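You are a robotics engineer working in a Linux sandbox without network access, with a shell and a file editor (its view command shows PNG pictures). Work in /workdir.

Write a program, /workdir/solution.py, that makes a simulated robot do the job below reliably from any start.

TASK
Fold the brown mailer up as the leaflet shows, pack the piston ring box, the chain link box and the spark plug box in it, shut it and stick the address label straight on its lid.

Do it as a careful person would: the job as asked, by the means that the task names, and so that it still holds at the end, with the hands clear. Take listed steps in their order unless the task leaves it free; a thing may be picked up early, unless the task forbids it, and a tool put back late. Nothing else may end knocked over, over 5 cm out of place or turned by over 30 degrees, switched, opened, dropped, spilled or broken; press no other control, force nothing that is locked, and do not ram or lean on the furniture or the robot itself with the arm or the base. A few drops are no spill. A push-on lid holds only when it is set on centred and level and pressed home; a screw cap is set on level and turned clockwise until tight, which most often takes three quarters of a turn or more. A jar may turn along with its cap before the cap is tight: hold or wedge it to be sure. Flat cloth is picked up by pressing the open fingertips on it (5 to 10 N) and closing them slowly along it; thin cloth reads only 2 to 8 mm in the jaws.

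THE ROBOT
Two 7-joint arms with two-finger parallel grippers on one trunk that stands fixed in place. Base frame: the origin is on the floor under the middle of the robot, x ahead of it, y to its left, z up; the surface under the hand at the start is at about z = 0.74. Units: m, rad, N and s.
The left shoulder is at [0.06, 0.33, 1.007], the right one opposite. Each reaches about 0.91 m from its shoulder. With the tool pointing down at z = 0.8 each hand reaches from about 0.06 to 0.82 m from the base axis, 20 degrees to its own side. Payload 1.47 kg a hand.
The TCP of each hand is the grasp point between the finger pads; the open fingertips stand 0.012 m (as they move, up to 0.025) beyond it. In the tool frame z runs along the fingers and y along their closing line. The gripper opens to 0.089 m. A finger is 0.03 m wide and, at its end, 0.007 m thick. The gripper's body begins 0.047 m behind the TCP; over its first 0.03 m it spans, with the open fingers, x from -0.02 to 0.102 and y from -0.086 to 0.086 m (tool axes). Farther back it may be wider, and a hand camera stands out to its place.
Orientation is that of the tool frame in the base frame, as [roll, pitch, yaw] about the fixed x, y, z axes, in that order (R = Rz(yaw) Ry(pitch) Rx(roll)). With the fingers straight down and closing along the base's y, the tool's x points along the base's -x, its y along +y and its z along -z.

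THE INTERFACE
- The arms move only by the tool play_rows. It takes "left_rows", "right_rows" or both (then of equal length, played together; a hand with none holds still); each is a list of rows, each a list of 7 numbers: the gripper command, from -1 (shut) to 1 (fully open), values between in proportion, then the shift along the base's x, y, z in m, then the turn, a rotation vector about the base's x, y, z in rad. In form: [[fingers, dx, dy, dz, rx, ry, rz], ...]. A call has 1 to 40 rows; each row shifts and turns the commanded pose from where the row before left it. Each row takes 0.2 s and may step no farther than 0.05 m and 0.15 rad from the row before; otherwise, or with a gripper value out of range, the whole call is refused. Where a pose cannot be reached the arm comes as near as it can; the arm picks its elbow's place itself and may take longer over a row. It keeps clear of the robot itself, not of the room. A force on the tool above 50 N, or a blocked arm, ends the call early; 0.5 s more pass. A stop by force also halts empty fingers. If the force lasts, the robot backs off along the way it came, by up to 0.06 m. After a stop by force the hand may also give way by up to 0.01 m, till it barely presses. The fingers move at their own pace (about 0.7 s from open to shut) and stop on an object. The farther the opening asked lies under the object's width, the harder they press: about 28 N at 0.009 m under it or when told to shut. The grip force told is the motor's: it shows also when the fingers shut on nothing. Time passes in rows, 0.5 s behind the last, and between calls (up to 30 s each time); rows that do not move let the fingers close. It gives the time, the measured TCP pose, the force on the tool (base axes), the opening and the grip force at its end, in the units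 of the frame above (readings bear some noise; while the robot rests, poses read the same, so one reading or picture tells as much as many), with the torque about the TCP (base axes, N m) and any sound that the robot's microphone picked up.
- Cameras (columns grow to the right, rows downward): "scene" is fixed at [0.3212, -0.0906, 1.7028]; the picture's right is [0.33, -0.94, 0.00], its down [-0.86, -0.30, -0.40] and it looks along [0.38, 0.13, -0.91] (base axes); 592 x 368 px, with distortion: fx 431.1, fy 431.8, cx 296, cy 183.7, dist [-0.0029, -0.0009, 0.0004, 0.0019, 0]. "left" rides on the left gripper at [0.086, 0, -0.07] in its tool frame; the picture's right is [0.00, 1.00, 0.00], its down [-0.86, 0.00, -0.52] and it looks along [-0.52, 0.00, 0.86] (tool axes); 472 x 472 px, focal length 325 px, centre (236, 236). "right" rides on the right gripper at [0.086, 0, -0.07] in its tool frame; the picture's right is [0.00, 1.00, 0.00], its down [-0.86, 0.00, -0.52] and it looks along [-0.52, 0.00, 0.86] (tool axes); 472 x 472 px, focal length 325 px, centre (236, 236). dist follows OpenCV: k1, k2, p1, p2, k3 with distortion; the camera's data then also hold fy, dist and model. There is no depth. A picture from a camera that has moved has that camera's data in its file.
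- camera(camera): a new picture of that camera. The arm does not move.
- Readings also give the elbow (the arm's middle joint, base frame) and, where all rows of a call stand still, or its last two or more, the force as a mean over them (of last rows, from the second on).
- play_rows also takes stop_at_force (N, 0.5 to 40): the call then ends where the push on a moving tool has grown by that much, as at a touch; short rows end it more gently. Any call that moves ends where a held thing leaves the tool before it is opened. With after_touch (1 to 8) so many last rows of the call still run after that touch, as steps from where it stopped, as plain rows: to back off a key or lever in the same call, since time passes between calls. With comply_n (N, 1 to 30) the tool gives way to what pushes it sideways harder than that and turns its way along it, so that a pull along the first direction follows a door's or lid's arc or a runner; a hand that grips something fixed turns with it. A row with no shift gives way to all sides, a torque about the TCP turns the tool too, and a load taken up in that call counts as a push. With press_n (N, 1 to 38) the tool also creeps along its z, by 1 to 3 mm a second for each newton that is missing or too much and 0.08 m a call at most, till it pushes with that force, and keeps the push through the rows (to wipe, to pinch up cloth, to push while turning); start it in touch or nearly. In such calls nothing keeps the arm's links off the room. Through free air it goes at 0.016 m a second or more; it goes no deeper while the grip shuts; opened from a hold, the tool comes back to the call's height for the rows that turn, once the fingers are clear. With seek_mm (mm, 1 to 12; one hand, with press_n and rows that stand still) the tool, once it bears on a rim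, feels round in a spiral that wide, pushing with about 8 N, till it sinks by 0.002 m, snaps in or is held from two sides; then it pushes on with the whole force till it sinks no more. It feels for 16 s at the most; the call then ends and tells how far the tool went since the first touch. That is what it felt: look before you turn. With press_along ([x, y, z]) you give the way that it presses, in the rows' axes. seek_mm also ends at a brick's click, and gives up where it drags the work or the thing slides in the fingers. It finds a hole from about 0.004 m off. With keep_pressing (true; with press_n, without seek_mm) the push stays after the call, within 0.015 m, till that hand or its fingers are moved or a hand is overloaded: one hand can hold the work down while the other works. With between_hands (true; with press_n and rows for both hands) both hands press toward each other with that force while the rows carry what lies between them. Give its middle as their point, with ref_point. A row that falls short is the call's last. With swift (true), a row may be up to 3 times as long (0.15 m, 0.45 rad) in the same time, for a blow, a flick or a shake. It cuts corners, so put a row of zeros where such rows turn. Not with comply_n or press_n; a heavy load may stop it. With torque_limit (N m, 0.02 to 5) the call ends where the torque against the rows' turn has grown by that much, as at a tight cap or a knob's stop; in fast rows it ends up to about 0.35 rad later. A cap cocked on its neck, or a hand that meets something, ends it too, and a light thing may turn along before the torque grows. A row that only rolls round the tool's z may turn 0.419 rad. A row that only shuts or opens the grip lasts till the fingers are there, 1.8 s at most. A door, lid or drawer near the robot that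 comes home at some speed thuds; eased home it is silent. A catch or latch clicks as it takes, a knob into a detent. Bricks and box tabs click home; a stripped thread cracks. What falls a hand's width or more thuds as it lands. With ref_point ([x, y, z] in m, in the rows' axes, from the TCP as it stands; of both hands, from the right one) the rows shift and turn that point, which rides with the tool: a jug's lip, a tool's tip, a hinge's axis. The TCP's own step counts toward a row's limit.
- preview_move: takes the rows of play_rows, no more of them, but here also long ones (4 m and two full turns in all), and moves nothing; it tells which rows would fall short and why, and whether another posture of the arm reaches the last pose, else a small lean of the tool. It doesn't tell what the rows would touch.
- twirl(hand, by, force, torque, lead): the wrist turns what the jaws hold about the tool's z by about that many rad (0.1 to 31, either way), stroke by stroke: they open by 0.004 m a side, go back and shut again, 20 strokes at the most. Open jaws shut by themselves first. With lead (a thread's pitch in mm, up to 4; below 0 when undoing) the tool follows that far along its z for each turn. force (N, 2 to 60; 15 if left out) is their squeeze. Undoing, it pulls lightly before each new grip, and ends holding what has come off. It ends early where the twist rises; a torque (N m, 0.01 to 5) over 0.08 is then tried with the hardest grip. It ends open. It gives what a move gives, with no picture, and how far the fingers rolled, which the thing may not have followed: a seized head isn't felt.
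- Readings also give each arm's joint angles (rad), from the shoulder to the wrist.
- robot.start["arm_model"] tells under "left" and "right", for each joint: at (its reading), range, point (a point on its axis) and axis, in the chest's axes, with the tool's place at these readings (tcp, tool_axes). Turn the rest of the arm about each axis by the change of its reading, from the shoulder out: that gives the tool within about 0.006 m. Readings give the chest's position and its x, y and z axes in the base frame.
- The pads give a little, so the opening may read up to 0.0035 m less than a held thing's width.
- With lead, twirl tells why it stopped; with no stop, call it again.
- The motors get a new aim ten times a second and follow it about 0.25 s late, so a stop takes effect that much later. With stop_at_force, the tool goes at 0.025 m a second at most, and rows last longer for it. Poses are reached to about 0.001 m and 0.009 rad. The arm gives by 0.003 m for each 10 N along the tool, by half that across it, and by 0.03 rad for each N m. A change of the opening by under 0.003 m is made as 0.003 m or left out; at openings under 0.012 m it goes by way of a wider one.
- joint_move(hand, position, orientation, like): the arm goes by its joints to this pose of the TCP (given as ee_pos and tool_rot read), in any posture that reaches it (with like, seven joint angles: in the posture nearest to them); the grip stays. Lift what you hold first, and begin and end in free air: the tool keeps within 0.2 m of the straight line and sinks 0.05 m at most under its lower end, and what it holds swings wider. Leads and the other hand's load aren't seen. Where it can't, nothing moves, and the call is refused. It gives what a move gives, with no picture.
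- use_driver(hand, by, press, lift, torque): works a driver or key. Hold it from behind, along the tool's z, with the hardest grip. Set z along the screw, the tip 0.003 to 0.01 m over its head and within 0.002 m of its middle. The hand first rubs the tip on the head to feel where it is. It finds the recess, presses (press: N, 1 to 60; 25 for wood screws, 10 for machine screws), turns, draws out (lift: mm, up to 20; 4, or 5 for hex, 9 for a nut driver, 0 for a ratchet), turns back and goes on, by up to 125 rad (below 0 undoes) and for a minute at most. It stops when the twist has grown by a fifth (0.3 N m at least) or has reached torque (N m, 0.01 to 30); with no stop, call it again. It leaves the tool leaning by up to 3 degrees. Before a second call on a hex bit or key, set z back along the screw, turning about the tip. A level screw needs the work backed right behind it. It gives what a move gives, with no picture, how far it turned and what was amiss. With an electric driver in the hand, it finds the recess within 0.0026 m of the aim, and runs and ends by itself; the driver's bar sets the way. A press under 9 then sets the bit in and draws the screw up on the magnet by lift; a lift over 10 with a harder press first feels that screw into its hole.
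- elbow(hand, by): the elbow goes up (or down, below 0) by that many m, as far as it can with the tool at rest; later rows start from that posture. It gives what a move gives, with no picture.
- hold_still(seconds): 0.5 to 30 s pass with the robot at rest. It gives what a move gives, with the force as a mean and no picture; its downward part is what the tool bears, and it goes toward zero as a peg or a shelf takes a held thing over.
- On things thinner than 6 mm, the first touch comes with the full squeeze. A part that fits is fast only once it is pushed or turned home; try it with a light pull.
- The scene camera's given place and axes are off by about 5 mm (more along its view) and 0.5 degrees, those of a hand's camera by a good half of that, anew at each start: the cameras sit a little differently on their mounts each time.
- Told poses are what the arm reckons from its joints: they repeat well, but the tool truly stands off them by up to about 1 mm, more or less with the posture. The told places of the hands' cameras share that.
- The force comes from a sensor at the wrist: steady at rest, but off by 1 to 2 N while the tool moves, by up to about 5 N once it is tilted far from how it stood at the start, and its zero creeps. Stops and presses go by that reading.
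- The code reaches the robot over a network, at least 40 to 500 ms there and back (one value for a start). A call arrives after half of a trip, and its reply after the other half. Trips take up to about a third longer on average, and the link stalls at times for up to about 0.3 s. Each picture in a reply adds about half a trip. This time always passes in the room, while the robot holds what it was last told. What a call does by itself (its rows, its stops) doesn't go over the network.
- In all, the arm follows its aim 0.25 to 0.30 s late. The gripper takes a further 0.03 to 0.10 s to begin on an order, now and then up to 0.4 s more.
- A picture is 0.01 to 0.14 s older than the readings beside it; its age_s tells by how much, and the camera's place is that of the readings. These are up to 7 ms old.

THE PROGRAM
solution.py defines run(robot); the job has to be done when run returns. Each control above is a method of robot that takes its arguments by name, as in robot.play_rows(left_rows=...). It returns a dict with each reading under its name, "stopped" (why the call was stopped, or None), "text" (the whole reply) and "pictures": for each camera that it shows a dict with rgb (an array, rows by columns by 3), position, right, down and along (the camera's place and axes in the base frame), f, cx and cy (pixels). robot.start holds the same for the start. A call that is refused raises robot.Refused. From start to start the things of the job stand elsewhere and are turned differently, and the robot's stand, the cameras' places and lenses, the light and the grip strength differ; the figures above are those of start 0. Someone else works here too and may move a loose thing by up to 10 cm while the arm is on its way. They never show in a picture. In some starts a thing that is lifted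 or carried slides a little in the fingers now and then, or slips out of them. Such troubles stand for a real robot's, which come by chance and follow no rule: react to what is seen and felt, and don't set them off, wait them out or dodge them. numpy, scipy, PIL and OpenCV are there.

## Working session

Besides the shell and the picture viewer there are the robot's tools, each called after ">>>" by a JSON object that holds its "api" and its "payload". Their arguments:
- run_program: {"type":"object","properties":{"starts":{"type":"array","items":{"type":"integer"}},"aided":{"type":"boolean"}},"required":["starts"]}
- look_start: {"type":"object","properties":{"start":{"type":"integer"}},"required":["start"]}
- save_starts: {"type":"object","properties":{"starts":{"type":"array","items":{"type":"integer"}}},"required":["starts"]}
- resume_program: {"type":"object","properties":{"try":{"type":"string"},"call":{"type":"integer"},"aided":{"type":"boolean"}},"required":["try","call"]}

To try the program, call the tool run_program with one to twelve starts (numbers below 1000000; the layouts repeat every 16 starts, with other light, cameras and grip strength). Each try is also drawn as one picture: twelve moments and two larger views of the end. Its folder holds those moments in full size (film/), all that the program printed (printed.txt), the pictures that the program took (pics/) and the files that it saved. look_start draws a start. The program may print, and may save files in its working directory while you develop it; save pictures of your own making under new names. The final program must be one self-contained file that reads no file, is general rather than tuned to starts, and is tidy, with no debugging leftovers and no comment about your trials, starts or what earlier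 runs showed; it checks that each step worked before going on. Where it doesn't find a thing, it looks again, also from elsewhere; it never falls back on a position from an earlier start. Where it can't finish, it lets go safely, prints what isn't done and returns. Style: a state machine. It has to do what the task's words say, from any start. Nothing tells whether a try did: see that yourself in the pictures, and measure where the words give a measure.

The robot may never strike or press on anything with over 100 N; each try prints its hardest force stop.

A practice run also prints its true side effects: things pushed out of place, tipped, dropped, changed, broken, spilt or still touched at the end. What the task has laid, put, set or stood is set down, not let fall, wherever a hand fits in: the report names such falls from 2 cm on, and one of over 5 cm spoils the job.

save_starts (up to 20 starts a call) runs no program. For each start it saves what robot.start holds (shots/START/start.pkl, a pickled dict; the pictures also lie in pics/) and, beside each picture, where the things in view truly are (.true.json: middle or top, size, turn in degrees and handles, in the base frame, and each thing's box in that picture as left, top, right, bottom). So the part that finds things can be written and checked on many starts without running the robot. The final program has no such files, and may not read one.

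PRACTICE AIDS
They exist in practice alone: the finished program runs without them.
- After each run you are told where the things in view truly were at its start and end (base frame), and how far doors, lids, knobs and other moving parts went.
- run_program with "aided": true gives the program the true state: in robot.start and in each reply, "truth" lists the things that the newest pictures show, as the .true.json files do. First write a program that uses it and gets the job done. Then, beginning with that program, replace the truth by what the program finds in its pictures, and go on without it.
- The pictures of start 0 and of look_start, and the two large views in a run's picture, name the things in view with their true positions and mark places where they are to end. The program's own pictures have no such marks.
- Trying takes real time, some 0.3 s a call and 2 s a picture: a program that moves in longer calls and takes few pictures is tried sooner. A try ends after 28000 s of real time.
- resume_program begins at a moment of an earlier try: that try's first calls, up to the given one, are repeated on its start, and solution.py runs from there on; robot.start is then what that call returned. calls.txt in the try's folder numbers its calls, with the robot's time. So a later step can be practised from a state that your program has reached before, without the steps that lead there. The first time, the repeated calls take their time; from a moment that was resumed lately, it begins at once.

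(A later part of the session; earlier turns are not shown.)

>>> {"api": "run_program", "payload": {"starts": [8,5,3,12,17,22], "aided": true}}

```text
start 8: the program ran to its end; ended at 1440 s after 648 calls; force stops 0; side effects: none; picture: runs/095_start8/film.png
truly, at the start (base frame, m): brown mailer middle [0.614, 0.048, 0.741], turned -125.0 degrees; piston ring box middle [0.547, 0.376, 0.748], turned 129.0 degrees; brown mailer inside top [0.617, 0.045, 0.743], turned -125.0 degrees; chain link box middle [0.691, 0.371, 0.748], turned 46.0 degrees; spark plug box middle [0.498, 0.229, 0.75], turned -19.0 degrees; address label middle [0.713, -0.229, 0.815], turned -103.0 degrees; brown mailer right inner wall middle [0.504, -0.109, 0.741], turned to 0.0 degrees (shut 90.0, open 0.0); brown mailer right wall top middle [0.524, -0.081, 0.741], turned to 0.0 degrees (shut 90.0, open 0.0); brown mailer right outer wall middle [0.544, -0.053, 0.741], turned to -0.0 degrees (shut 90.0, open 0.0); brown mailer right front ear middle [0.481, 0.005, 0.741], turned to -0.0 degrees (shut 90.0, open 0.0); brown mailer right back ear middle [0.619, -0.092, 0.741], turned to 0.0 degrees (shut 90.0, open 0.0); brown mailer front wall middle [0.544, 0.097, 0.741], turned to 0.0 degrees (shut 90.0, open 0.0); brown mailer right lid wing middle [0.694, -0.134, 0.741], turned to 0.0 degrees (shut 90.0, open 0.0); brown mailer back wall middle [0.684, -0.001, 0.741], turned to -0.0 degrees (shut 90.0, open 0.0); new cylinder barrel middle [0.49, 0.528, 0.778], turned -90.0 degrees; label feeder middle [0.759, -0.24, 0.777], turned -103.0 degrees
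truly, at the end (base frame, m): brown mailer middle [0.526, -0.004, 0.741], turned -90.0 degrees; address label middle [0.524, -0.024, 0.804], turned -91.0 degrees; brown mailer left wall top middle [0.526, 0.083, 0.805], turned to 80.6 degrees (shut 90.0, open 0.0); brown mailer right wall top middle [0.526, -0.092, 0.805], turned to 78.4 degrees (shut 90.0, open 0.0); brown mailer left lid wing middle [0.527, 0.074, 0.779], turned to 94.0 degrees (shut 90.0, open 0.0); brown mailer left outer wall middle [0.526, 0.087, 0.773], turned to 89.6 degrees (shut 90.0, open 0.0); brown mailer right lid wing middle [0.527, -0.082, 0.779], turned to 95.4 degrees (shut 90.0, open 0.0); brown mailer left inner wall middle [0.526, 0.08, 0.775], turned to 98.7 degrees (shut 90.0, open 0.0); brown mailer right outer wall middle [0.526, -0.095, 0.773], turned to 89.7 degrees (shut 90.0, open 0.0); brown mailer right inner wall middle [0.526, -0.088, 0.775], turned to 100.8 degrees (shut 90.0, open 0.0); brown mailer lid middle [0.526, -0.004, 0.802], turned to 91.5 degrees (shut 90.0, open 0.0); brown mailer back wall middle [0.579, -0.004, 0.773], turned to 91.0 degrees (shut 90.0, open 0.0); brown mailer front wall middle [0.472, -0.004, 0.773], turned to 89.3 degrees (shut 90.0, open 0.0); brown mailer tuck flap middle [0.475, -0.004, 0.772], turned to 88.1 degrees (shut 90.0, open 0.0); label feeder middle [0.758, -0.24, 0.777], turned -103.0 degrees; new cylinder barrel middle [0.49, 0.528, 0.778], turned -90.0 degrees
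truly, parts that move: brown mailer right inner wall turns from 90 (shut) to 0 (open) degrees: 0 at the start, 0 to 154.6 on the way, 100.8 at the end; brown mailer right wall top turns from 90 (shut) to 0 (open) degrees: 0 at the start, -0.7 to 81.6 on the way, 78.4 at the end; brown mailer right outer wall turns from 90 (shut) to 0 (open) degrees: -0 at the start, -0.1 to 90.5 on the way, 89.7 at the end; brown mailer right front ear turns from 90 (shut) to 0 (open) degrees: -0 at the start, -39.1 to 151.5 on the way, 89.5 at the end; brown mailer right back ear turns from 90 (shut) to 0 (open) degrees: 0 at the start, -47.1 to 152.1 on the way, 89.5 at the end; brown mailer front wall turns from 90 (shut) to 0 (open) degrees: 0 at the start, -2.7 to 149.6 on the way, 89.3 at the end; brown mailer right lid wing turns from 90 (shut) to 0 (open) degrees: 0 at the start, -1.1 to 161.1 on the way, 95.4 at the end; brown mailer back wall turns from 90 (shut) to 0 (open) degrees: -0 at the start, -0 to 151.9 on the way, 91 at the end
END; None; 648

start 5: the program ran to its end; ended at 1349 s after 632 calls; force stops 0; side effects: none; picture: runs/095_start5/film.png
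truly, at the start (base frame, m): brown mailer middle [0.454, -0.033, 0.741], turned -110.0 degrees; piston ring box middle [0.74, 0.177, 0.748], turned -54.0 degrees; brown mailer inside top [0.458, -0.034, 0.743], turned -110.0 degrees; chain link box middle [0.598, 0.235, 0.748], turned -109.0 degrees; spark plug box middle [0.447, 0.219, 0.75], turned -153.0 degrees; address label middle [0.577, -0.332, 0.815], turned -113.0 degrees; brown mailer right outer wall middle [0.413, -0.148, 0.741], turned to -0.0 degrees (shut 90.0, open 0.0); brown mailer right wall top middle [0.401, -0.181, 0.741], turned to 0.0 degrees (shut 90.0, open 0.0); brown mailer right inner wall middle [0.39, -0.213, 0.741], turned to 0.0 degrees (shut 90.0, open 0.0); brown mailer right back ear middle [0.496, -0.166, 0.741], turned to 0.0 degrees (shut 90.0, open 0.0); brown mailer right front ear middle [0.338, -0.109, 0.741], turned to -0.0 degrees (shut 90.0, open 0.0); brown mailer right lid wing middle [0.58, -0.187, 0.741], turned to 0.0 degrees (shut 90.0, open 0.0); brown mailer back wall middle [0.535, -0.062, 0.741], turned to -0.0 degrees (shut 90.0, open 0.0); brown mailer front wall middle [0.374, -0.004, 0.741], turned to 0.0 degrees (shut 90.0, open 0.0); brown mailer left front ear middle [0.413, 0.1, 0.741], turned to -0.0 degrees (shut 90.0, open 0.0); brown mailer left inner wall middle [0.519, 0.147, 0.741], turned to 0.0 degrees (shut 90.0, open 0.0)
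truly, at the end (base frame, m): brown mailer middle [0.526, 0.028, 0.741], turned -89.0 degrees; address label middle [0.525, 0.008, 0.804], turned -91.0 degrees; brown mailer left wall top middle [0.526, 0.115, 0.805], turned to 77.1 degrees (shut 90.0, open 0.0); brown mailer right wall top middle [0.527, -0.06, 0.805], turned to 79.9 degrees (shut 90.0, open 0.0); brown mailer left lid wing middle [0.527, 0.105, 0.779], turned to 95.5 degrees (shut 90.0, open 0.0); brown mailer right lid wing middle [0.529, -0.05, 0.779], turned to 94.5 degrees (shut 90.0, open 0.0); brown mailer left outer wall middle [0.526, 0.119, 0.773], turned to 89.7 degrees (shut 90.0, open 0.0); brown mailer left inner wall middle [0.526, 0.112, 0.775], turned to 102.1 degrees (shut 90.0, open 0.0); brown mailer right outer wall middle [0.527, -0.063, 0.773], turned to 89.6 degrees (shut 90.0, open 0.0); brown mailer right inner wall middle [0.527, -0.056, 0.775], turned to 99.3 degrees (shut 90.0, open 0.0); brown mailer lid middle [0.527, 0.028, 0.802], turned to 91.5 degrees (shut 90.0, open 0.0); brown mailer back wall middle [0.58, 0.028, 0.773], turned to 91.0 degrees (shut 90.0, open 0.0); brown mailer front wall middle [0.472, 0.027, 0.773], turned to 89.3 degrees (shut 90.0, open 0.0); brown mailer tuck flap middle [0.475, 0.027, 0.772], turned to 88.1 degrees (shut 90.0, open 0.0); label feeder middle [0.622, -0.351, 0.777], turned -113.0 degrees; new cylinder barrel middle [0.44, 0.428, 0.778], turned -90.0 degrees
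truly, parts that move: brown mailer right outer wall turns from 90 (shut) to 0 (open) degrees: -0 at the start, -0.1 to 90.5 on the way, 89.6 at the end; brown mailer right wall top turns from 90 (shut) to 0 (open) degrees: 0 at the start, 0 to 83.5 on the way, 79.9 at the end; brown mailer right inner wall turns from 90 (shut) to 0 (open) degrees: 0 at the start, 0 to 154.6 on the way, 99.3 at the end; brown mailer right back ear turns from 90 (shut) to 0 (open) degrees: 0 at the start, -46.1 to 151.5 on the way, 89.5 at the end; brown mailer right front ear turns from 90 (shut) to 0 (open) degrees: -0 at the start, -29.9 to 152.1 on the way, 89.5 at the end; brown mailer right lid wing turns from 90 (shut) to 0 (open) degrees: 0 at the start, -1.5 to 160.8 on the way, 94.5 at the end; brown mailer back wall turns from 90 (shut) to 0 (open) degrees: -0 at the start, -0 to 151.6 on the way, 91 at the end; brown mailer front wall turns from 90 (shut) to 0 (open) degrees: 0 at the start, -0.1 to 147.5 on the way, 89.3 at the end
END; None; 632

start 3: the program ran to its end; ended at 1617 s after 674 calls; force stops 0; side effects: none; picture: runs/095_start3/film.png
truly, at the start (base frame, m): brown mailer middle [0.561, -0.011, 0.741], turned 15.0 degrees; piston ring box middle [0.674, 0.319, 0.748], turned 99.0 degrees; brown mailer inside top [0.56, -0.007, 0.743], turned 15.0 degrees; chain link box middle [0.487, 0.364, 0.748], turned 101.0 degrees; spark plug box middle [0.594, 0.394, 0.75], turned 179.0 degrees; address label middle [0.636, -0.201, 0.815], turned -124.0 degrees; brown mailer left front ear middle [0.474, -0.121, 0.741], turned to -0.0 degrees (shut 90.0, open 0.0); brown mailer left outer wall middle [0.442, -0.042, 0.741],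 turned to -0.0 degrees (shut 90.0, open 0.0); brown mailer left wall top middle [0.409, -0.051, 0.741], turned to -0.0 degrees (shut 90.0, open 0.0); brown mailer left inner wall middle [0.375, -0.059, 0.741], turned to 0.0 degrees (shut 90.0, open 0.0); brown mailer front wall middle [0.582, -0.094, 0.741], turned to 0.0 degrees (shut 90.0, open 0.0); brown mailer left back ear middle [0.432, 0.042, 0.741], turned to 0.0 degrees (shut 90.0, open 0.0); new cylinder barrel middle [0.44, 0.528, 0.778], turned -90.0 degrees; brown mailer back wall middle [0.539, 0.072, 0.741], turned to -0.0 degrees (shut 90.0, open 0.0); brown mailer tuck flap middle [0.498, 0.23, 0.741], turned to -0.0 degrees (shut 90.0, open 0.0); label feeder middle [0.676, -0.228, 0.777], turned -124.0 degrees
truly, at the end (base frame, m): brown mailer middle [0.524, -0.002, 0.741], turned -91.0 degrees; address label middle [0.521, -0.022, 0.804], turned -91.0 degrees; brown mailer right wall top middle [0.523, -0.09, 0.805], turned to 81.1 degrees (shut 90.0, open 0.0); brown mailer left wall top middle [0.525, 0.086, 0.805], turned to 79.8 degrees (shut 90.0, open 0.0); brown mailer right lid wing middle [0.525, -0.079, 0.779], turned to 95.4 degrees (shut 90.0, open 0.0); brown mailer left lid wing middle [0.526, 0.075, 0.779], turned to 95.0 degrees (shut 90.0, open 0.0); brown mailer right outer wall middle [0.523, -0.093, 0.773], turned to 89.6 degrees (shut 90.0, open 0.0); brown mailer left outer wall middle [0.525, 0.089, 0.773], turned to 89.6 degrees (shut 90.0, open 0.0); brown mailer right inner wall middle [0.523, -0.086, 0.775], turned to 98.2 degrees (shut 90.0, open 0.0); brown mailer left inner wall middle [0.525, 0.082, 0.775], turned to 99.4 degrees (shut 90.0, open 0.0); brown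 mailer lid middle [0.525, -0.002, 0.802], turned to 91.5 degrees (shut 90.0, open 0.0); label feeder middle [0.674, -0.227, 0.777], turned -124.0 degrees; brown mailer back wall middle [0.578, -0.003, 0.773], turned to 91.0 degrees (shut 90.0, open 0.0); brown mailer front wall middle [0.47, -0.002, 0.773], turned to 89.4 degrees (shut 90.0, open 0.0); brown mailer tuck flap middle [0.473, -0.002, 0.772], turned to 88.1 degrees (shut 90.0, open 0.0); new cylinder barrel middle [0.44, 0.528, 0.778], turned -90.0 degrees
truly, parts that move: brown mailer left front ear turns from 90 (shut) to 0 (open) degrees: -0 at the start, -33.7 to 154.2 on the way, 89.5 at the end; brown mailer left outer wall turns from 90 (shut) to 0 (open) degrees: -0 at the start, -0 to 90.5 on the way, 89.6 at the end; brown mailer left wall top turns from 90 (shut) to 0 (open) degrees: -0 at the start, -0.3 to 83.6 on the way, 79.8 at the end; brown mailer left inner wall turns from 90 (shut) to 0 (open) degrees: 0 at the start, 0 to 154.6 on the way, 99.4 at the end; brown mailer front wall turns from 90 (shut) to 0 (open) degrees: 0 at the start, -2.3 to 148.4 on the way, 89.4 at the end; brown mailer left back ear turns from 90 (shut) to 0 (open) degrees: 0 at the start, -58.2 to 152.4 on the way, 89.5 at the end; brown mailer back wall turns from 90 (shut) to 0 (open) degrees: -0 at the start, -0.1 to 155 on the way, 91 at the end; brown mailer tuck flap turns from 90 (shut) to 0 (open) degrees: -0 at the start, -0 to 106.6 on the way, 88.1 at the end
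END; None; 674

start 12: the program ran to its end; ended at 1542 s after 681 calls; force stops 0; side effects: none; picture: runs/095_start12/film.png
truly, at the start (base frame, m): brown mailer middle [0.585, 0.001, 0.741], turned -29.0 degrees; piston ring box middle [0.643, 0.332, 0.748], turned -124.0 degrees; brown mailer inside top [0.587, 0.005, 0.743], turned -29.0 degrees; chain link box middle [0.774, 0.306, 0.748], turned 135.0 degrees; spark plug box middle [0.475, 0.273, 0.75], turned -101.0 degrees; address label middle [0.699, -0.335, 0.815], turned -56.0 degrees; new cylinder barrel middle [0.49, 0.478, 0.778], turned -90.0 degrees; brown mailer left lid wing middle [0.577, 0.199, 0.741], turned to 0.0 degrees (shut 90.0, open 0.0); brown mailer left back ear middle [0.528, 0.129, 0.741], turned to 0.0 degrees (shut 90.0, open 0.0); new cylinder head middle [0.617, 0.478, 0.766], turned -90.0 degrees; brown mailer front wall middle [0.544, -0.073, 0.741], turned to 0.0 degrees (shut 90.0, open 0.0); brown mailer left front ear middle [0.447, -0.019, 0.741], turned to -0.0 degrees (shut 90.0, open 0.0); brown mailer left inner wall middle [0.417, 0.094, 0.741], turned to 0.0 degrees (shut 90.0, open 0.0); brown mailer left wall top middle [0.447, 0.077, 0.741], turned to -0.0 degrees (shut 90.0, open 0.0); brown mailer tuck flap middle [0.705, 0.22, 0.741], turned to -0.0 degrees (shut 90.0, open 0.0); brown mailer lid middle [0.667, 0.15, 0.741], turned to -0.0 degrees (shut 90.0, open 0.0)
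truly, at the end (base frame, m): brown mailer middle [0.526, -0.005, 0.741], turned -90.0 degrees; address label middle [0.521, -0.025, 0.804], turned -91.0 degrees; brown mailer left wall top middle [0.526, 0.082, 0.805], turned to 81.8 degrees (shut 90.0, open 0.0); brown mailer right wall top middle [0.526, -0.093, 0.805], turned to 78.3 degrees (shut 90.0, open 0.0); brown mailer left lid wing middle [0.527, 0.073, 0.779], turned to 93.3 degrees (shut 90.0, open 0.0); brown mailer left outer wall middle [0.526, 0.086, 0.773], turned to 89.6 degrees (shut 90.0, open 0.0); brown mailer right lid wing middle [0.527, -0.082, 0.779], turned to 96.2 degrees (shut 90.0, open 0.0); brown mailer right outer wall middle [0.526, -0.096, 0.773], turned to 89.7 degrees (shut 90.0, open 0.0); brown mailer left inner wall middle [0.526, 0.079, 0.775], turned to 97.5 degrees (shut 90.0, open 0.0); brown mailer right inner wall middle [0.526, -0.089, 0.775], turned to 100.9 degrees (shut 90.0, open 0.0); brown mailer lid middle [0.526, -0.005, 0.802], turned to 91.5 degrees (shut 90.0, open 0.0); brown mailer back wall middle [0.579, -0.005, 0.773], turned to 91.0 degrees (shut 90.0, open 0.0); brown mailer front wall middle [0.471, -0.005, 0.773], turned to 89.4 degrees (shut 90.0, open 0.0); brown mailer tuck flap middle [0.474, -0.005, 0.772], turned to 88.1 degrees (shut 90.0, open 0.0); label feeder middle [0.738, -0.31, 0.777], turned -57.0 degrees; new cylinder barrel middle [0.49, 0.478, 0.778], turned -90.0 degrees
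truly, parts that move: brown mailer left lid wing turns from 90 (shut) to 0 (open) degrees: 0 at the start, -1.5 to 159.8 on the way, 93.3 at the end; brown mailer left back ear turns from 90 (shut) to 0 (open) degrees: 0 at the start, -55.4 to 156 on the way, 89.5 at the end; brown mailer front wall turns from 90 (shut) to 0 (open) degrees: 0 at the start, -3.3 to 148.9 on the way, 89.4 at the end; brown mailer left front ear turns from 90 (shut) to 0 (open) degrees: -0 at the start, -35.9 to 152.2 on the way, 89.5 at the end; brown mailer left inner wall turns from 90 (shut) to 0 (open) degrees: 0 at the start, 0 to 154.5 on the way, 97.5 at the end; brown mailer left wall top turns from 90 (shut) to 0 (open) degrees: -0 at the start, -0.3 to 84.8 on the way, 81.8 at the end; brown mailer tuck flap turns from 90 (shut) to 0 (open) degrees: -0 at the start, -0 to 108 on the way, 88.1 at the end; brown mailer lid turns from 90 (shut) to 0 (open) degrees: -0 at the start, -66.7 to 91.5 on the way, 91.5 at the end
END; None; 681

start 17: the program ran to its end; ended at 1518 s after 695 calls; force stops 1, the hardest at 50 N; side effects: ring box was dropped, not set down; piston ring box was let fall 7 cm into its place; picture: runs/095_start17/film.png
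truly, at the start (base frame, m): brown mailer middle [0.454, -0.142, 0.741], turned -81.0 degrees; piston ring box middle [0.708, 0.054, 0.748], turned 110.0 degrees; brown mailer inside top [0.458, -0.141, 0.743], turned -81.0 degrees; chain link box middle [0.571, 0.142, 0.748], turned -66.0 degrees; spark plug box middle [0.624, 0.244, 0.75], turned -107.0 degrees; address label middle [0.594, -0.346, 0.815], turned -84.0 degrees; brown mailer left inner wall middle [0.425, 0.048, 0.741], turned to 0.0 degrees (shut 90.0, open 0.0); brown mailer right wall top middle [0.478, -0.297, 0.741], turned to 0.0 degrees (shut 90.0, open 0.0); brown mailer left wall top middle [0.43, 0.014, 0.741], turned to 0.0 degrees (shut 90.0, open 0.0); brown mailer right outer wall middle [0.472, -0.263, 0.741], turned to -0.0 degrees (shut 90.0, open 0.0); brown mailer right inner wall middle [0.483, -0.331, 0.741], turned to 0.0 degrees (shut 90.0, open 0.0); brown mailer right front ear middle [0.387, -0.264, 0.741], turned to -0.0 degrees (shut 90.0, open 0.0); new cylinder barrel middle [0.44, 0.378, 0.778], turned -90.0 degrees; brown mailer left outer wall middle [0.435, -0.021, 0.741], turned to -0.0 degrees (shut 90.0, open 0.0); brown mailer right back ear middle [0.554, -0.239, 0.741], turned to 0.0 degrees (shut 90.0, open 0.0); label feeder middle [0.642, -0.341, 0.777], turned -84.0 degrees
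truly, at the end (base frame, m): brown mailer middle [0.495, -0.071, 0.741], turned -97.0 degrees; address label middle [0.498, -0.111, 0.813], turned -86.0 degrees; brown mailer left wall top middle [0.506, 0.016, 0.805], turned to 76.8 degrees (shut 90.0, open 0.0); brown mailer right wall top middle [0.485, -0.158, 0.805], turned to 78.5 degrees (shut 90.0, open 0.0); brown mailer right lid wing middle [0.486, -0.147, 0.789], turned to 95.9 degrees (shut 90.0, open 0.0); brown mailer left lid wing middle [0.505, 0.006, 0.789], turned to 96.3 degrees (shut 90.0, open 0.0); brown mailer left outer wall middle [0.507, 0.02, 0.773], turned to 89.7 degrees (shut 90.0, open 0.0); brown mailer right outer wall middle [0.484, -0.161, 0.773], turned to 89.7 degrees (shut 90.0, open 0.0); brown mailer left inner wall middle [0.506, 0.013, 0.775], turned to 102.3 degrees (shut 90.0, open 0.0); brown mailer right inner wall middle [0.485, -0.154, 0.775], turned to 100.8 degrees (shut 90.0, open 0.0); brown mailer lid middle [0.499, -0.071, 0.812], turned to 82.6 degrees (shut 90.0, open 0.0); brown mailer tuck flap middle [0.446, -0.065, 0.792], turned to 95.3 degrees (shut 90.0, open 0.0); brown mailer back wall middle [0.55, -0.077, 0.773], turned to 89.0 degrees (shut 90.0, open 0.0); label feeder middle [0.641, -0.341, 0.777], turned -84.0 degrees; brown mailer front wall middle [0.441, -0.064, 0.773], turned to 88.9 degrees (shut 90.0, open 0.0); new cylinder barrel middle [0.44, 0.378, 0.778], turned -90.0 degrees
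truly, parts that move: brown mailer left inner wall turns from 90 (shut) to 0 (open) degrees: 0 at the start, 0 to 154.6 on the way, 102.3 at the end; brown mailer right wall top turns from 90 (shut) to 0 (open) degrees: 0 at the start, 0 to 85.6 on the way, 78.5 at the end; brown mailer left wall top turns from 90 (shut) to 0 (open) degrees: 0 at the start, -0.2 to 81.9 on the way, 76.8 at the end; brown mailer right outer wall turns from 90 (shut) to 0 (open) degrees: -0 at the start, -0 to 90.5 on the way, 89.7 at the end; brown mailer right inner wall turns from 90 (shut) to 0 (open) degrees: 0 at the start, 0 to 154.5 on the way, 100.8 at the end; brown mailer right front ear turns from 90 (shut) to 0 (open) degrees: -0 at the start, -42.3 to 152.1 on the way, 89.5 at the end; brown mailer left outer wall turns from 90 (shut) to 0 (open) degrees: -0 at the start, -0.1 to 90.5 on the way, 89.7 at the end; brown mailer right back ear turns from 90 (shut) to 0 (open) degrees: 0 at the start, -60 to 152.4 on the way, 89.5 at the end
The label has come to lie crooked.
lock_side@382:the tabs have not clicked into the slots; pack@455:a box has slipped out of the jaws; END; None; 695

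start 22: the program ran to its end; ended at 1464 s after 640 calls; force stops 0; side effects: none; picture: runs/095_start22/film.png
truly, at the start (base frame, m): brown mailer middle [0.583, -0.064, 0.741], turned -56.0 degrees; piston ring box middle [0.78, 0.231, 0.748], turned 53.0 degrees; brown mailer inside top [0.586, -0.062, 0.743], turned -56.0 degrees; chain link box middle [0.65, 0.247, 0.748], turned 176.0 degrees; spark plug box middle [0.55, 0.238, 0.75], turned -31.0 degrees; address label middle [0.746, -0.373, 0.815], turned -63.0 degrees; brown mailer front wall middle [0.512, -0.111, 0.741], turned to 0.0 degrees (shut 90.0, open 0.0); brown mailer left front ear middle [0.451, -0.018, 0.741], turned to -0.0 degrees (shut 90.0, open 0.0); brown mailer right front ear middle [0.575, -0.203, 0.741], turned to -0.0 degrees (shut 90.0, open 0.0); brown mailer left outer wall middle [0.515, 0.038, 0.741], turned to -0.0 degrees (shut 90.0, open 0.0); brown mailer right outer wall middle [0.651, -0.165, 0.741], turned to -0.0 degrees (shut 90.0, open 0.0); brown mailer left wall top middle [0.495, 0.067, 0.741], turned to 0.0 degrees (shut 90.0, open 0.0); brown mailer right wall top middle [0.671, -0.194, 0.741], turned to 0.0 degrees (shut 90.0, open 0.0); brown mailer left inner wall middle [0.476, 0.095, 0.741], turned to 0.0 degrees (shut 90.0, open 0.0); brown mailer right inner wall middle [0.69, -0.223, 0.741], turned to 0.0 degrees (shut 90.0, open 0.0); brown mailer back wall middle [0.654, -0.016, 0.741], turned to -0.0 degrees (shut 90.0, open 0.0)
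truly, at the end (base frame, m): brown mailer middle [0.523, 0.001, 0.741], turned -90.0 degrees; address label middle [0.519, -0.018, 0.804], turned -91.0 degrees; brown mailer left wall top middle [0.524, 0.089, 0.805], turned to 77.9 degrees (shut 90.0, open 0.0); brown mailer right wall top middle [0.523, -0.086, 0.805], turned to 77.2 degrees (shut 90.0, open 0.0); brown mailer left lid wing middle [0.525, 0.079, 0.779], turned to 93.9 degrees (shut 90.0, open 0.0); brown mailer left outer wall middle [0.524, 0.092, 0.773], turned to 89.7 degrees (shut 90.0, open 0.0); brown mailer right lid wing middle [0.524, -0.076, 0.779], turned to 96.2 degrees (shut 90.0, open 0.0); brown mailer left inner wall middle [0.524, 0.085, 0.775], turned to 101.3 degrees (shut 90.0, open 0.0); brown mailer right outer wall middle [0.523, -0.09, 0.773], turned to 89.7 degrees (shut 90.0, open 0.0); brown mailer right inner wall middle [0.523, -0.083, 0.775], turned to 102.0 degrees (shut 90.0, open 0.0); brown mailer lid middle [0.524, 0.001, 0.802], turned to 91.5 degrees (shut 90.0, open 0.0); brown mailer back wall middle [0.577, 0.001, 0.773], turned to 91.0 degrees (shut 90.0, open 0.0); brown mailer front wall middle [0.469, 0.002, 0.773], turned to 89.4 degrees (shut 90.0, open 0.0); brown mailer tuck flap middle [0.472, 0.002, 0.772], turned to 88.1 degrees (shut 90.0, open 0.0); new cylinder barrel middle [0.54, 0.428, 0.778], turned -90.0 degrees; new cylinder head middle [0.667, 0.428, 0.766], turned -90.0 degrees
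truly, parts that move: brown mailer front wall turns from 90 (shut) to 0 (open) degrees: 0 at the start, -3 to 147.2 on the way, 89.4 at the end; brown mailer left front ear turns from 90 (shut) to 0 (open) degrees: -0 at the start, -28.3 to 151.5 on the way, 89.5 at the end; brown mailer right front ear turns from 90 (shut) to 0 (open) degrees: -0 at the start, -28.3 to 153.1 on the way, 89.5 at the end; brown mailer left outer wall turns from 90 (shut) to 0 (open) degrees: -0 at the start, -0 to 90.5 on the way, 89.7 at the end; brown mailer right outer wall turns from 90 (shut) to 0 (open) degrees: -0 at the start, -0 to 90.5 on the way, 89.7 at the end; brown mailer left wall top turns from 90 (shut) to 0 (open) degrees: 0 at the start, -0.6 to 81.3 on the way, 77.9 at the end; brown mailer right wall top turns from 90 (shut) to 0 (open) degrees: 0 at the start, -0.9 to 82.3 on the way, 77.2 at the end; brown mailer left inner wall turns from 90 (shut) to 0 (open) degrees: 0 at the start, 0 to 154.6 on the way, 101.3 at the end
END; None; 640
```

```bash
cd /workdir; cat t.sh; W=190 ./t.sh 095_start17 425 510
```

```text
#!/bin/bash
# t.sh RUN FROM TO : trace lines between two call numbers
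d=$(ls -d /workdir/runs/$1 /workdir/runs/$1* 2>/dev/null | head -1)
awk -v a=${2:-0} -v b=${3:-9999} '$1+0>0{n=$1+0} n>=a&&n<=b' $d/trace.txt | sed -E 's/ t[0-9]+ / /; s/-0\b([^.])/0\1/g; s/\|g0\.[0-9]\]/]/g; s/ +$//; s/[a-z_]+:[0-9]+\/([a-z_]+):[0-9]+/\1/; s/stopped in //; s/ L\[-17[456] (9|1[012]) 2(49|50|51)\|[^]]*\]//; s/ R\[17[456] (9|1[012]) 2(49|50|51)\|[^]]*\]//' | cut -c1-${W:-170}
425 ease_off L[-88 1 90|-1 0 0|g24.0] R[35 -3 5|0 0 0] M -1 1 1 0 FR=89
426 ease_off L[-88 1 90|-1 0 1|g24.0] R[35 -3 115|-1 0 -2] M -1 1 1 0
427 home M -1 1 1 0 TU=0
428 home M -1 1 1 0
429 swing_to M -1 1 1 0  joint_move J 0.8 -0.4 -0.4 2.3 -0.2 1.2 2.0
  LOOK () err 0.9 0.2 -0.6 LI=-34/-37 TU=1/0 cpu0.9
STATE shift_mailer 431 -1
432 hold_fron R[70 -59 109|-1 0 -2|g44.2] M -1 0 1 0
433 hold_fron R[36 -58 55|0 0 -2|g44.2] M -1 0 1 0
434 hold_fron R[30 -53 45|-1 0 -2|g19.8] M -1 0 1 0
435 grip R[30 -53 45|-1 0 -1|g2.9/25] M 1 1 0 0
  LOOK (-1,) err -0.6 -0.5 0.4 LI=-34/-37 TU=2/0 cpu0.6
437 shift_mai:1476 L[-170 -14 250|-1 0 0|g24.0] R[29 -53 45|-1 0 -1|g2.9/25] M 0 0 0 0
438 grip L[-170 -14 250|0 0 0|g24.0] R[29 -53 45|-1 0 -1|g14.1] M -1 0 0 0
439 free_fron L[-170 -14 250|-1 0 0|g24.0] R[130 -84 129|-1 0 -2|g14.1] M -1 0 0 0
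440 home M -1 0 0 0
441 swing_to M -1 0 0 0  joint_move J 0.2 -0.3 0.0 2.2 0.0 1.2 1.8
  LOOK () err 0.7 0.9 0.6 LI=-33/-37 TU=1/0 cpu0.8
STATE pack 443 -1
  PULL -1 -51 710 250 0 0 -70 by 61
  PULL -1 -51 710 95 0 0 -70 by 11
444 pick L[-56 701 95|0 0 1|g75.5] R[230 438 250|-1 0 -1|g14.1] M 54 428 0 0
  SEE piston ring box -54.7 707.0 -160.9 err -0.7 -1.0 -0.9
  PULL -1 -55 707 95 0 0 -71 by 7
446 pick L[-56 707 40|0 0 0|g75.5] R[230 438 250|-1 0 -1|g14.1] M 54 428 0 0
447 pick L[-56 708 5|0 0 0|g75.5] R[230 438 250|-1 0 -1|g14.1] M 54 428 0 0
448 grip L[-55 708 6|-1 0 2|g55.7/17] R[230 438 250|-1 0 -1|g14.1] M 54 428 0 0
449 pick L[-55 707 40|0 0 0|g55.7/17] R[230 438 250|-1 0 -1|g14.1] M 54 428 0 0
  PULL -1 -106 279 95 0 0 -72 by 7
450 pack:1436 L[-109 274 95|0 0 0|g55.7/16] R[175 8 250|-1 0 -1|g14.1] M -1 -1 -1 0
451 pack:1438 L[-250 -10 95|0 1 0|g55.7/17] R[175 8 250|-1 0 -1|g14.1] M -1 -1 -1 0
452 home L[-250 -9 95|0 1 0|g55.7/16] M -1 -1 -1 0
  LOOK (1,) err 0.7 1.6 -0.1 LI=-34/-37 TU=1/0 cpu0.5
454 pack:1443 L[-25 21 87|0 1 0|g48.3] M 0 -2 0 0 row 12 (left hand): the held thing left the tool;
455 pack:1443 L[-24 20 87|0 0 0|g48.3] M 0 -2 0 0
TROUBLE a box has slipped out of the jaws
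STATE recover 455 -1
456 back_off L[-24 19 126|-1 0 0|g48.3] M 0 -2 0 0
457 back_off L[-24 20 230|0 0 0|g48.3] M 0 -2 0 0
458 swing_to L[-24 20 230|0 0 0|g48.3] M 0 -2 0 0  joint_move J 0.2 -0.3 0.0 2.2 0.0 1.2 1.8
459 home M 0 -2 0 0
460 home M 0 -2 0 0
461 look L[-175 -71 250|-1 0 0|g48.3] R[175 -70 250|-1 0 -1|g14.1] M 0 -2 0 0
464 look L[-175 90 251|-1 0 0|g48.3] R[175 91 250|-1 0 -1|g14.1] M 0 -2 0 0
467 look M 0 -2 0 0
  LOOK () err -0.1 0.0 -0.3 LI=-35/-37 TU=1/0 cpu1.4
  TICK piston ring box red:1.1 1.0 blue:0.0 0.0 yellow:0.0 0.0
STATE pack 471 -1
472 pick L[-180 549 95|-1 0 0|g51.5] R[230 440 250|-1 0 -1|g14.1] M 55 428 0 0
  SEE chain link box -180.6 549.6 -0.8 err 0.4 0.6 -0.8
474 pick L[-181 549 40|0 1 0|g51.5] R[230 440 250|-1 0 -1|g14.1] M 55 428 0 0
475 pick L[-181 550 8|0 0 0|g51.5] R[230 440 250|-1 0 -1|g14.1] M 55 428 0 0
476 grip L[-181 550 9|0 1 0|g32.0/22] R[230 440 250|-1 0 -1|g14.1] M 55 428 0 0
477 pick L[-180 549 41|0 1 0|g32.0/22] R[230 440 250|-1 0 -1|g14.1] M 55 428 0 0
478 pack:1436 L[-236 120 95|-1 1 -1|g32.0/22] R[175 13 250|-1 0 -1|g14.1] M 0 0 0 0
479 pack:1438 L[-250 -10 95|-1 0 0|g32.0/22] R[175 13 250|-1 0 -1|g14.1] M 0 0 0 0
480 home L[-250 -10 95|0 0 0|g32.0/22] M 0 0 0 0
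  LOOK (1,) err -0.3 1.0 -0.5 LI=-34/-37 TU=1/0 cpu0.6
482 pack:1443 L[36 22 87|0 0 0|g32.0/22] M 0 -1 0 0
483 set_down L[36 22 15|0 0 0|g32.0/22] M 0 -1 0 0
484 set_down L[36 22 12|-1 0 0|g32.0/22] M 0 -1 0 0 row 4 (left hand): the force on the tool changed
485 grip L[36 22 12|-1 0 0|g37.1] M -1 -1 0 0
486 set_down L[36 23 40|-1 0 0|g37.1] M -1 -1 0 0
487 pack:1446 L[-200 -10 131|0 0 0|g37.1] M -1 -1 0 0
488 home M -1 -1 0 0
489 home M -1 -1 0 0
490 swing_to M -1 -1 0 0  joint_move J 0.2 -0.3 0.0 2.2 0.0 1.2 1.8
  LOOK () err 0.9 0.7 0.4 LI=-33/-37 TU=0/0 cpu1.1
  TICK chain link box red:1.1 1.0 blue:1.1 0.9 yellow:0.0 0.0
STATE pack 496 -1
497 pick L[-242 629 95|0 0 0|g89.0] R[230 437 250|-1 0 -1|g14.1] M 54 428 0 0
  SEE spark plug box -242.5 623.3 -17.3 err 1.5 -0.7 -0.3
499 pick L[-242 624 40|-1 0 0|g89.0] R[230 437 250|-1 0 -1|g14.1] M 54 428 0 0
500 pick L[-242 624 4|-1 0 0|g89.0] R[230 437 250|-1 0 -1|g14.1] M 54 428 0 0
501 grip L[-242 624 4|-1 0 0|g78.1/22] R[230 437 250|-1 0 -1|g14.1] M 54 428 0 0
502 pick L[-243 623 40|0 0 -1|g78.1/22] R[230 437 250|-1 0 -1|g14.1] M 54 428 0 0
503 pack:1436 L[-296 197 94|-1 1 -1|g78.1/22] R[175 7 250|-1 0 -1|g14.1] M -1 -1 0 0
504 pack:1438 L[-250 -10 95|-1 0 -1|g78.1/22] R[175 7 250|-1 0 -1|g14.1] M -1 -1 0 0
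505 home L[-250 -10 95|-1 0 -1|g78.1/22] M -1 -1 0 0
  LOOK (1,) err 0.9 1.4 -0.1 LI=-34/-37 TU=1/0 cpu0.7
507 pack:1443 L[0 -25 88|-1 0 -1|g78.1/22] M -1 -1 0 0
508 set_down L[0 -25 23|0 1 0|g78.1/22] M 0 0 0 0 row 15 (left hand): the force on the tool changed
509 grip L[0 -25 23|0 0 0|g83.2] M 0 0 0 0
510 set_down L[0 -25 51|0 0 0|g83.2] M 0 0 0 0
```

View /workdir/runs/095_start17/film.png

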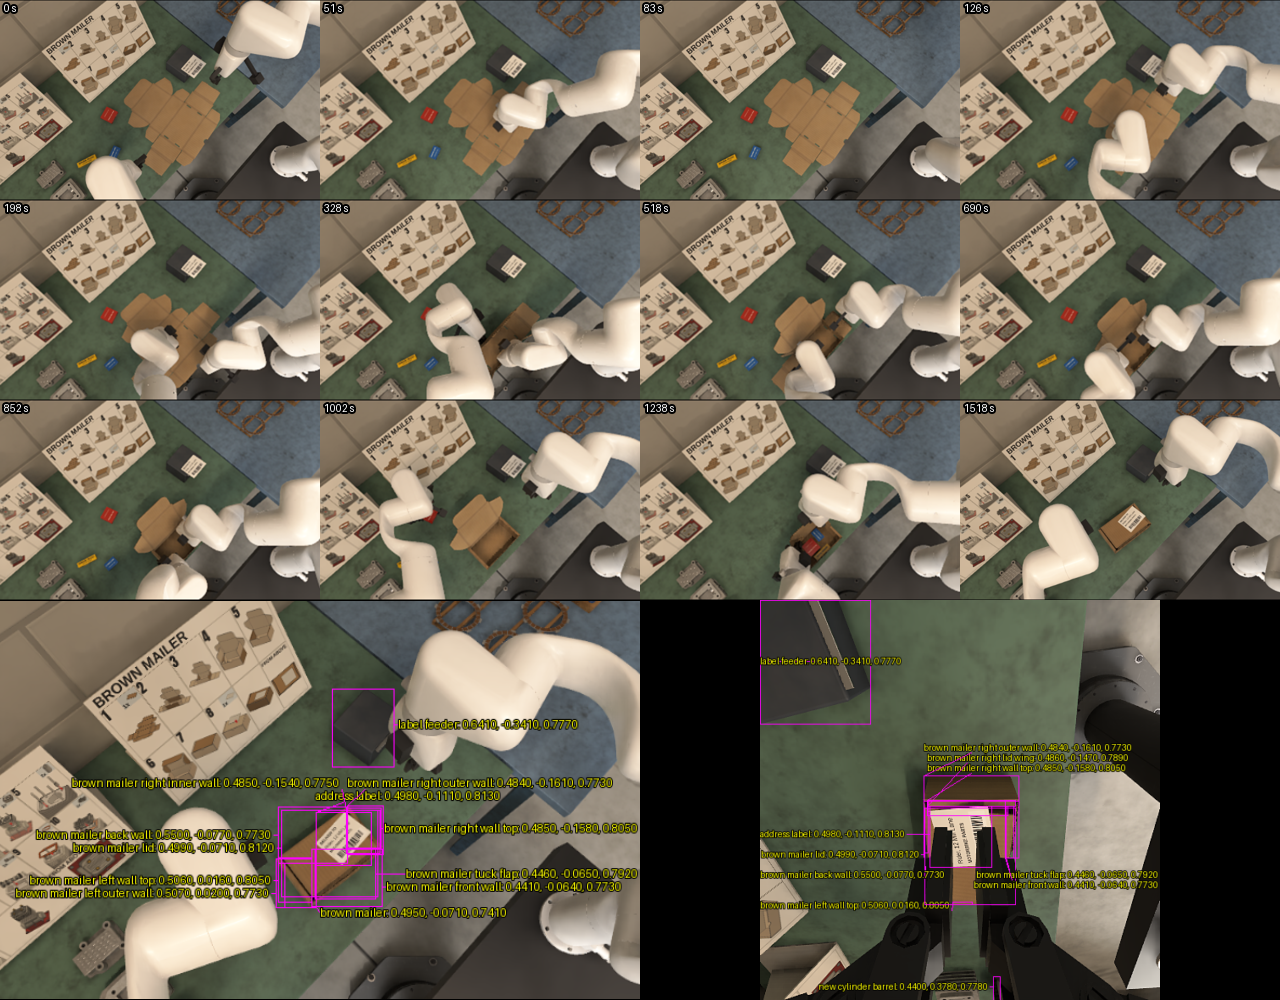

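```bash
cd /workdir && ls runs/095_start17/pics | tail -60 | tr '\n' ' '; grep -n "left the tool" runs/09*_start*/trace.txt | grep -E "pack|park|pick|set_down|label" | cut -c1-220; W=190 ./t.sh 095_start17 560 640 | cut -c1-150
```

```text
579_left.json 579_left.png 595_left.json 595_left.png 596_right.json 596_right.png 598_left.json 598_left.png 599_right.json 599_right.png 605_right.json 605_right.png 621_left.json 621_left.png 622_right.json 622_right.png 624_left.json 624_left.png 625_right.json 625_right.png 631_right.json 631_right.png 665_left.json 665_left.png 666_right.json 666_right.png 668_left.json 668_left.png 669_right.json 669_right.png 679_left.json 679_left.png 680_right.json 680_right.png 683_right.json 683_right.png 691_left.json 691_left.png 694_left.json 694_left.png 696_left.json 696_left.png 698_left.json 698_left.png 700_left.json 700_left.png 715_left.json 715_left.png 716_right.json 716_right.png 746_left.json 746_left.png 747_right.json 747_right.png 749_left.json 749_left.png 750_right.json 750_right.png 753_left.json 753_left.png runs/092_start8/trace.txt:426:437 t1011 pack:1424 L[-58 -10 95|0 0 -0|g48.7] R[176 11 249|-0 0 0|g13.9] M 0 -1 1 0 stopped in row 8 (left hand): the held thing left the tool;  
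runs/095_start17/trace.txt:444:454 t1020 pack:1443 L[-25 21 87|-0 1 0|g48.3] R[175 11 250|-1 -0 -1|g14.1] M 0 -2 0 0 stopped in row 12 (left hand): the held thing left the tool;  
runs/095_start17/trace.txt:625:649 t1452 lay_label:1657 L[3 17 76|1 1 0|g0.0] R[92 -48 134|-1 -0 -1|g9.9] M 10 -24 -7 0 stopped in row 3 (right hand): the held thing left the tool;  J 1.0 0.2 -0.0 2.8 1.1 -0.8 1.3
560 fold_wing:1510 L[-190 0 141|1 0 -2] R[28 53 188|-1 0 -1|g2.9/25] M -1 -5 0 1 Lwi=97
561 fold_wing:1511 L[-190 0 140|1 0 -2] R[29 59 188|-1 0 -1|g59.5] M -1 -5 0 0 LI=-14 TU=2
562 fold_wing:1512 L[-190 0 140|1 0 -1] R[28 59 249|0 0 -1|g59.5] M -1 -5 0 0
563 home M -1 -5 0 0
564 look L[-175 -70 250|0 1 0] R[175 -71 250|-1 0 0|g59.5] M -1 -5 0 0
567 look L[-175 90 250|0 0 0] R[175 90 249|-1 0 -1|g59.5] M -1 -5 0 0
570 look M -1 -5 0 0
  LOOK () err 1.2 0.3 -0.2 LI=-11/-14 TU=-1/2 Rwi=96/96 Lwi=96/97 cpu1.7
STATE shut 570 -1
571 hold_fron L[-70 -59 110|1 1 -2|g44.5] R[175 16 250|-1 0 -1|g59.5] M -1 0 0 0
572 hold_fron L[-36 -60 57|1 1 -2|g44.5] R[174 17 250|0 0 -1|g59.5] M -1 0 0 0
573 hold_fron L[-30 -54 46|1 1 -2|g19.5] R[174 16 250|-1 0 -1|g59.5] M -1 0 0 0
574 grip L[-30 -54 47|1 1 -1|g2.9/26] R[174 16 250|-1 0 -1|g59.5] M 0 0 0 0
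  LOOK (1,) err 0.1 0.7 -0.4 LI=-12/-15 TU=0/2 Rwi=96/96 Lwi=97/97 cpu0.7
576 hold_lid L[-29 -54 47|1 0 -1|g2.9/25] R[28 80 255|-1 0 -1|g89.0] M 0 0 0 0
577 hold_lid L[-29 -54 47|1 0 -1|g2.9/25] R[29 77 181|-1 0 -1|g89.0] M 0 -1 0 0
578 hold_lid L[-29 -54 47|1 1 -2|g2.9/25] R[28 53 184|-1 0 -1|g30.1] M 0 -1 0 0 LI=-6
579 hold_lid L[-29 -54 47|1 0 -2|g3.2/25] R[28 53 187|-1 0 -2|g3.2/25] M 0 0 0 2 LI=-3
580 shut:1535 L[-30 -55 47|-1 2 0|g3.2/26] R[28 103 157|0 -1 2|g2.9/25] M -1 0 0 0 LI=-34 TU=100
581 shut:1537 L[-30 -55 47|0 1 0|g2.9/26] R[29 95 171|-1 -1 -1|g3.2/25] M 0 -1 -1 0 LI=-28 TU=59
582 shut:1538 L[-30 -55 47|1 1 0|g2.9/25] R[29 93 173|-1 0 -1|g40.0] M -1 -1 0 0 LI=-22 TU=51
583 shut:1539 L[-30 -55 47|1 1 -1|g2.9/25] R[28 69 219|-1 -1 -1|g40.0] M -1 -1 0 0
584 shut:1540 L[-30 -55 47|1 1 -2|g2.9/25] R[15 110 234|-1 0 0|g46.1] M -1 -1 0 0
585 shut:1541 L[-30 -55 47|1 0 0|g2.9/26] R[15 109 196|-1 0 -1|g46.1] M -1 -1 0 0
586 shut:1542 L[-30 -55 47|1 0 0|g2.9/26] R[15 52 178|-1 0 1|g46.1] M -1 -1 0 0 LI=-1 TU=75
587 grip L[-30 -55 47|1 1 -2|g14.1] R[15 52 178|-1 0 2|g46.1] M -1 -1 0 0
588 free_fron L[-130 -86 130|1 1 -2|g14.1] R[15 52 178|-1 0 1|g46.1] M -2 1 -3 0
589 shut:1544 L[-190 90 170|0 1 1|g89.0] R[15 52 178|-1 0 1|g46.1] M -2 1 -3 0
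590 shut:1545 L[-190 90 170|-1 1 0|g89.0] R[14 -18 144|-1 -1 1|g46.1] M 2 5 -2 0 LI=40
591 shut:1546 L[0 72 26|-1 2 0|g89.0] R[15 -18 145|-1 -2 1|g46.1] M 2 2 0 0 TU=80
592 track L[0 72 26|-1 3 1|g89.0] R[15 -21 129|-1 -3 2|g46.1] M 2 2 0 0 LI=45 TU=91
593 track L[0 72 25|-1 4 0|g89.0] R[15 -19 117|-2 -4 3|g46.4] M 2 2 0 0 LI=50 TU=106
594 track L[0 72 25|0 4 1|g89.0] R[15 -23 99|-2 -4 1|g46.4] M 2 2 0 0 LI=60
595 track L[0 72 25|-1 3 2|g89.0] R[15 -25 88|-1 -4 1|g46.4] M 2 2 0 0 LI=66
596 track L[0 72 25|-1 4 1|g89.0] R[15 -25 79|-1 -5 1|g46.4] M 2 2 0 0 LI=70
597 shut:1549 L[0 71 25|-1 1 0|g89.0] R[15 -31 79|-1 -1 -1|g46.1] M 2 0 0 0 TU=104
598 shut:1550 L[0 71 25|0 0 0|g89.0] R[14 -37 73|-1 1 2|g60.8] M 2 0 0 0
599 shut:1551 L[-190 95 121|0 1 0|g89.0] R[15 -39 71|-2 0 1|g60.5] M 2 -1 0 0
600 shut:1552 L[-190 95 120|-1 0 0|g89.0] R[15 -58 66|-1 1 1|g89.0] M 2 -3 0 0 LI=78 TU=100
601 shut:1554 L[-190 95 120|0 1 0|g89.0] R[14 -55 60|1 3 8|g89.9] M 2 -3 0 0 LI=80 TU=98
602 shut:1554 L[-190 95 121|0 1 0|g89.0] R[14 -53 58|3 4 16|g89.9] M 2 -3 0 0
603 wait L[-190 95 121|0 0 0|g89.0] R[14 -53 58|2 4 16|g89.9] M 1 -3 0 0
604 shut:1558 L[-190 95 120|0 1 0|g89.0] R[15 -60 80|-1 0 0|g89.0] M 3 -6 0 0
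605 home M 3 -6 0 0
606 swing_to M 3 -6 0 0  joint_move J 0.2 -0.3 0.0 2.2 0.0 1.2 1.9
607 look L[-175 -71 250|-1 0 0|g89.0] R[175 -70 249|-1 0 0|g89.0] M 3 -6 0 0
610 look L[-175 90 250|0 1 1|g89.0] R[175 91 250|-1 0 -1|g89.0] M 3 -6 0 0
613 look M 3 -6 0 0
  LOOK () err -0.2 -0.5 -1.0 LI=92/80 TU=100/98 Rwi=93/96 Lwi=96/96 cpu2.7
STATE push_parcel 613 -1
614 push_parc:1578 L[-178 15 251|0 1 0|g89.0] R[0 -78 80|-1 0 0|g89.0] M 0 1 1 0
615 push_parc:1579 L[-178 15 251|-1 1 1|g89.0] R[0 -79 10|-1 0 0|g89.0] M 0 1 1 0
616 push_parc:1580 L[-178 15 251|0 1 0|g89.0] R[0 -71 10|-1 0 0|g89.0] M 0 2 1 0
617 push_parc:1583 L[-181 -85 251|0 1 1|g89.0] R[-1 -71 10|-1 -1 0|g89.0] M -1 1 0 0
618 push_parc:1584 L[-181 -85 251|0 1 0|g89.0] R[0 -80 80|-1 0 -1|g89.0] M -1 1 0 0
619 home M -1 1 0 0
620 home M -1 1 0 0
  LOOK () err 0.2 -0.6 -0.2 cpu0.9
STATE take_label 622 -1
623 take_labe:1596 L[-464 18 251|0 1 0|g89.0] R[33 -50 200|-1 0 0|g21.8] M -295 -21 -10 0
624 swing_to L[-464 18 251|0 1 1|g89.0] R[33 -50 200|-1 0 -1|g21.8] M -295 -21 -10 0  joint_move J 0.1 -0.0 -0.2 2.2 0.1 0.9 1.2
  FIT 347.1 594.3 5.8 unsure 0.1 0.1 0.2 met 0.97
  SEE address label 347.1 594.3 5.8 err 1.1 0.3 -0.2
626 take_labe:1611 L[-464 -17 251|0 1 0|g89.0] R[33 -48 74|-1 -1 -1|g21.8] M -292 -44 -6 0
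627 take_labe:1613 L[-464 -17 251|0 1 0|g89.0] R[33 -17 75|-1 -1 -1|g21.8] M -292 -44 -6 0
628 take_labe:1614 L[-464 -17 251|0 1 0|g89.0] R[33 -16 78|-1 -1 -1|g8.0] M -292 -44 -6 0
629 grip L[-464 -17 251|-1 1 0|g89.0] R[33 -17 78|-1 -1 -2] M -292 -44 -6 0
630 take_labe:1620 L[-464 -17 251|-1 1 0|g89.0] R[29 -15 103|-1 -1 -1] M -292 -44 -6 0
631 take_labe:1622 L[-464 -17 251|0 1 0|g89.0] R[25 -16 168|-1 -1 0] M -292 -44 -6 0
STATE lay_label 631 -1
632 home R[312 61 168|-1 -1 -1] M 0 1 0 0   J 0.2 0.3 -0.5 2.7 -0.5 -1.1 1.8
  LOOK (-1,) err 0.4 -1.5 -0.5 cpu0.6
634 lay_label:1638 R[53 -7 125|-1 -1 -1] M 0 2 1 0   J 1.0 0.3 -0.1 2.6 1.1 -0.8 1.3
635 lay_label:1641 L[-30 40 245|0 1 0] R[53 -7 124|-1 -1 -1] M 0 2 1 0   J 1.0 0.3 -0.1 2.6 1.1 -0.8 1.3
  PULL -1 45 40 245 0 0 180 by 15
637 lay_label:1641 L[36 28 245|0 1 0] R[53 -7 124|-1 -1 -1] M 0 2 1 0   J 1.0 0.3 -0.1 2.6 1.1 -0.8 1.3
639 lay_label:1641 L[10 -5 246|0 1 1] R[53 -7 124|-1 -1 -1] M 0 2 1 0   J 1.0 0.3 -0.1 2.6 1.1 -0.8 1.3
  FIT -0.5 2.8 1.2 -6.0 -5.0 unsure 0.1 0.2 0.3 0.2 0.4 met 0.96
```

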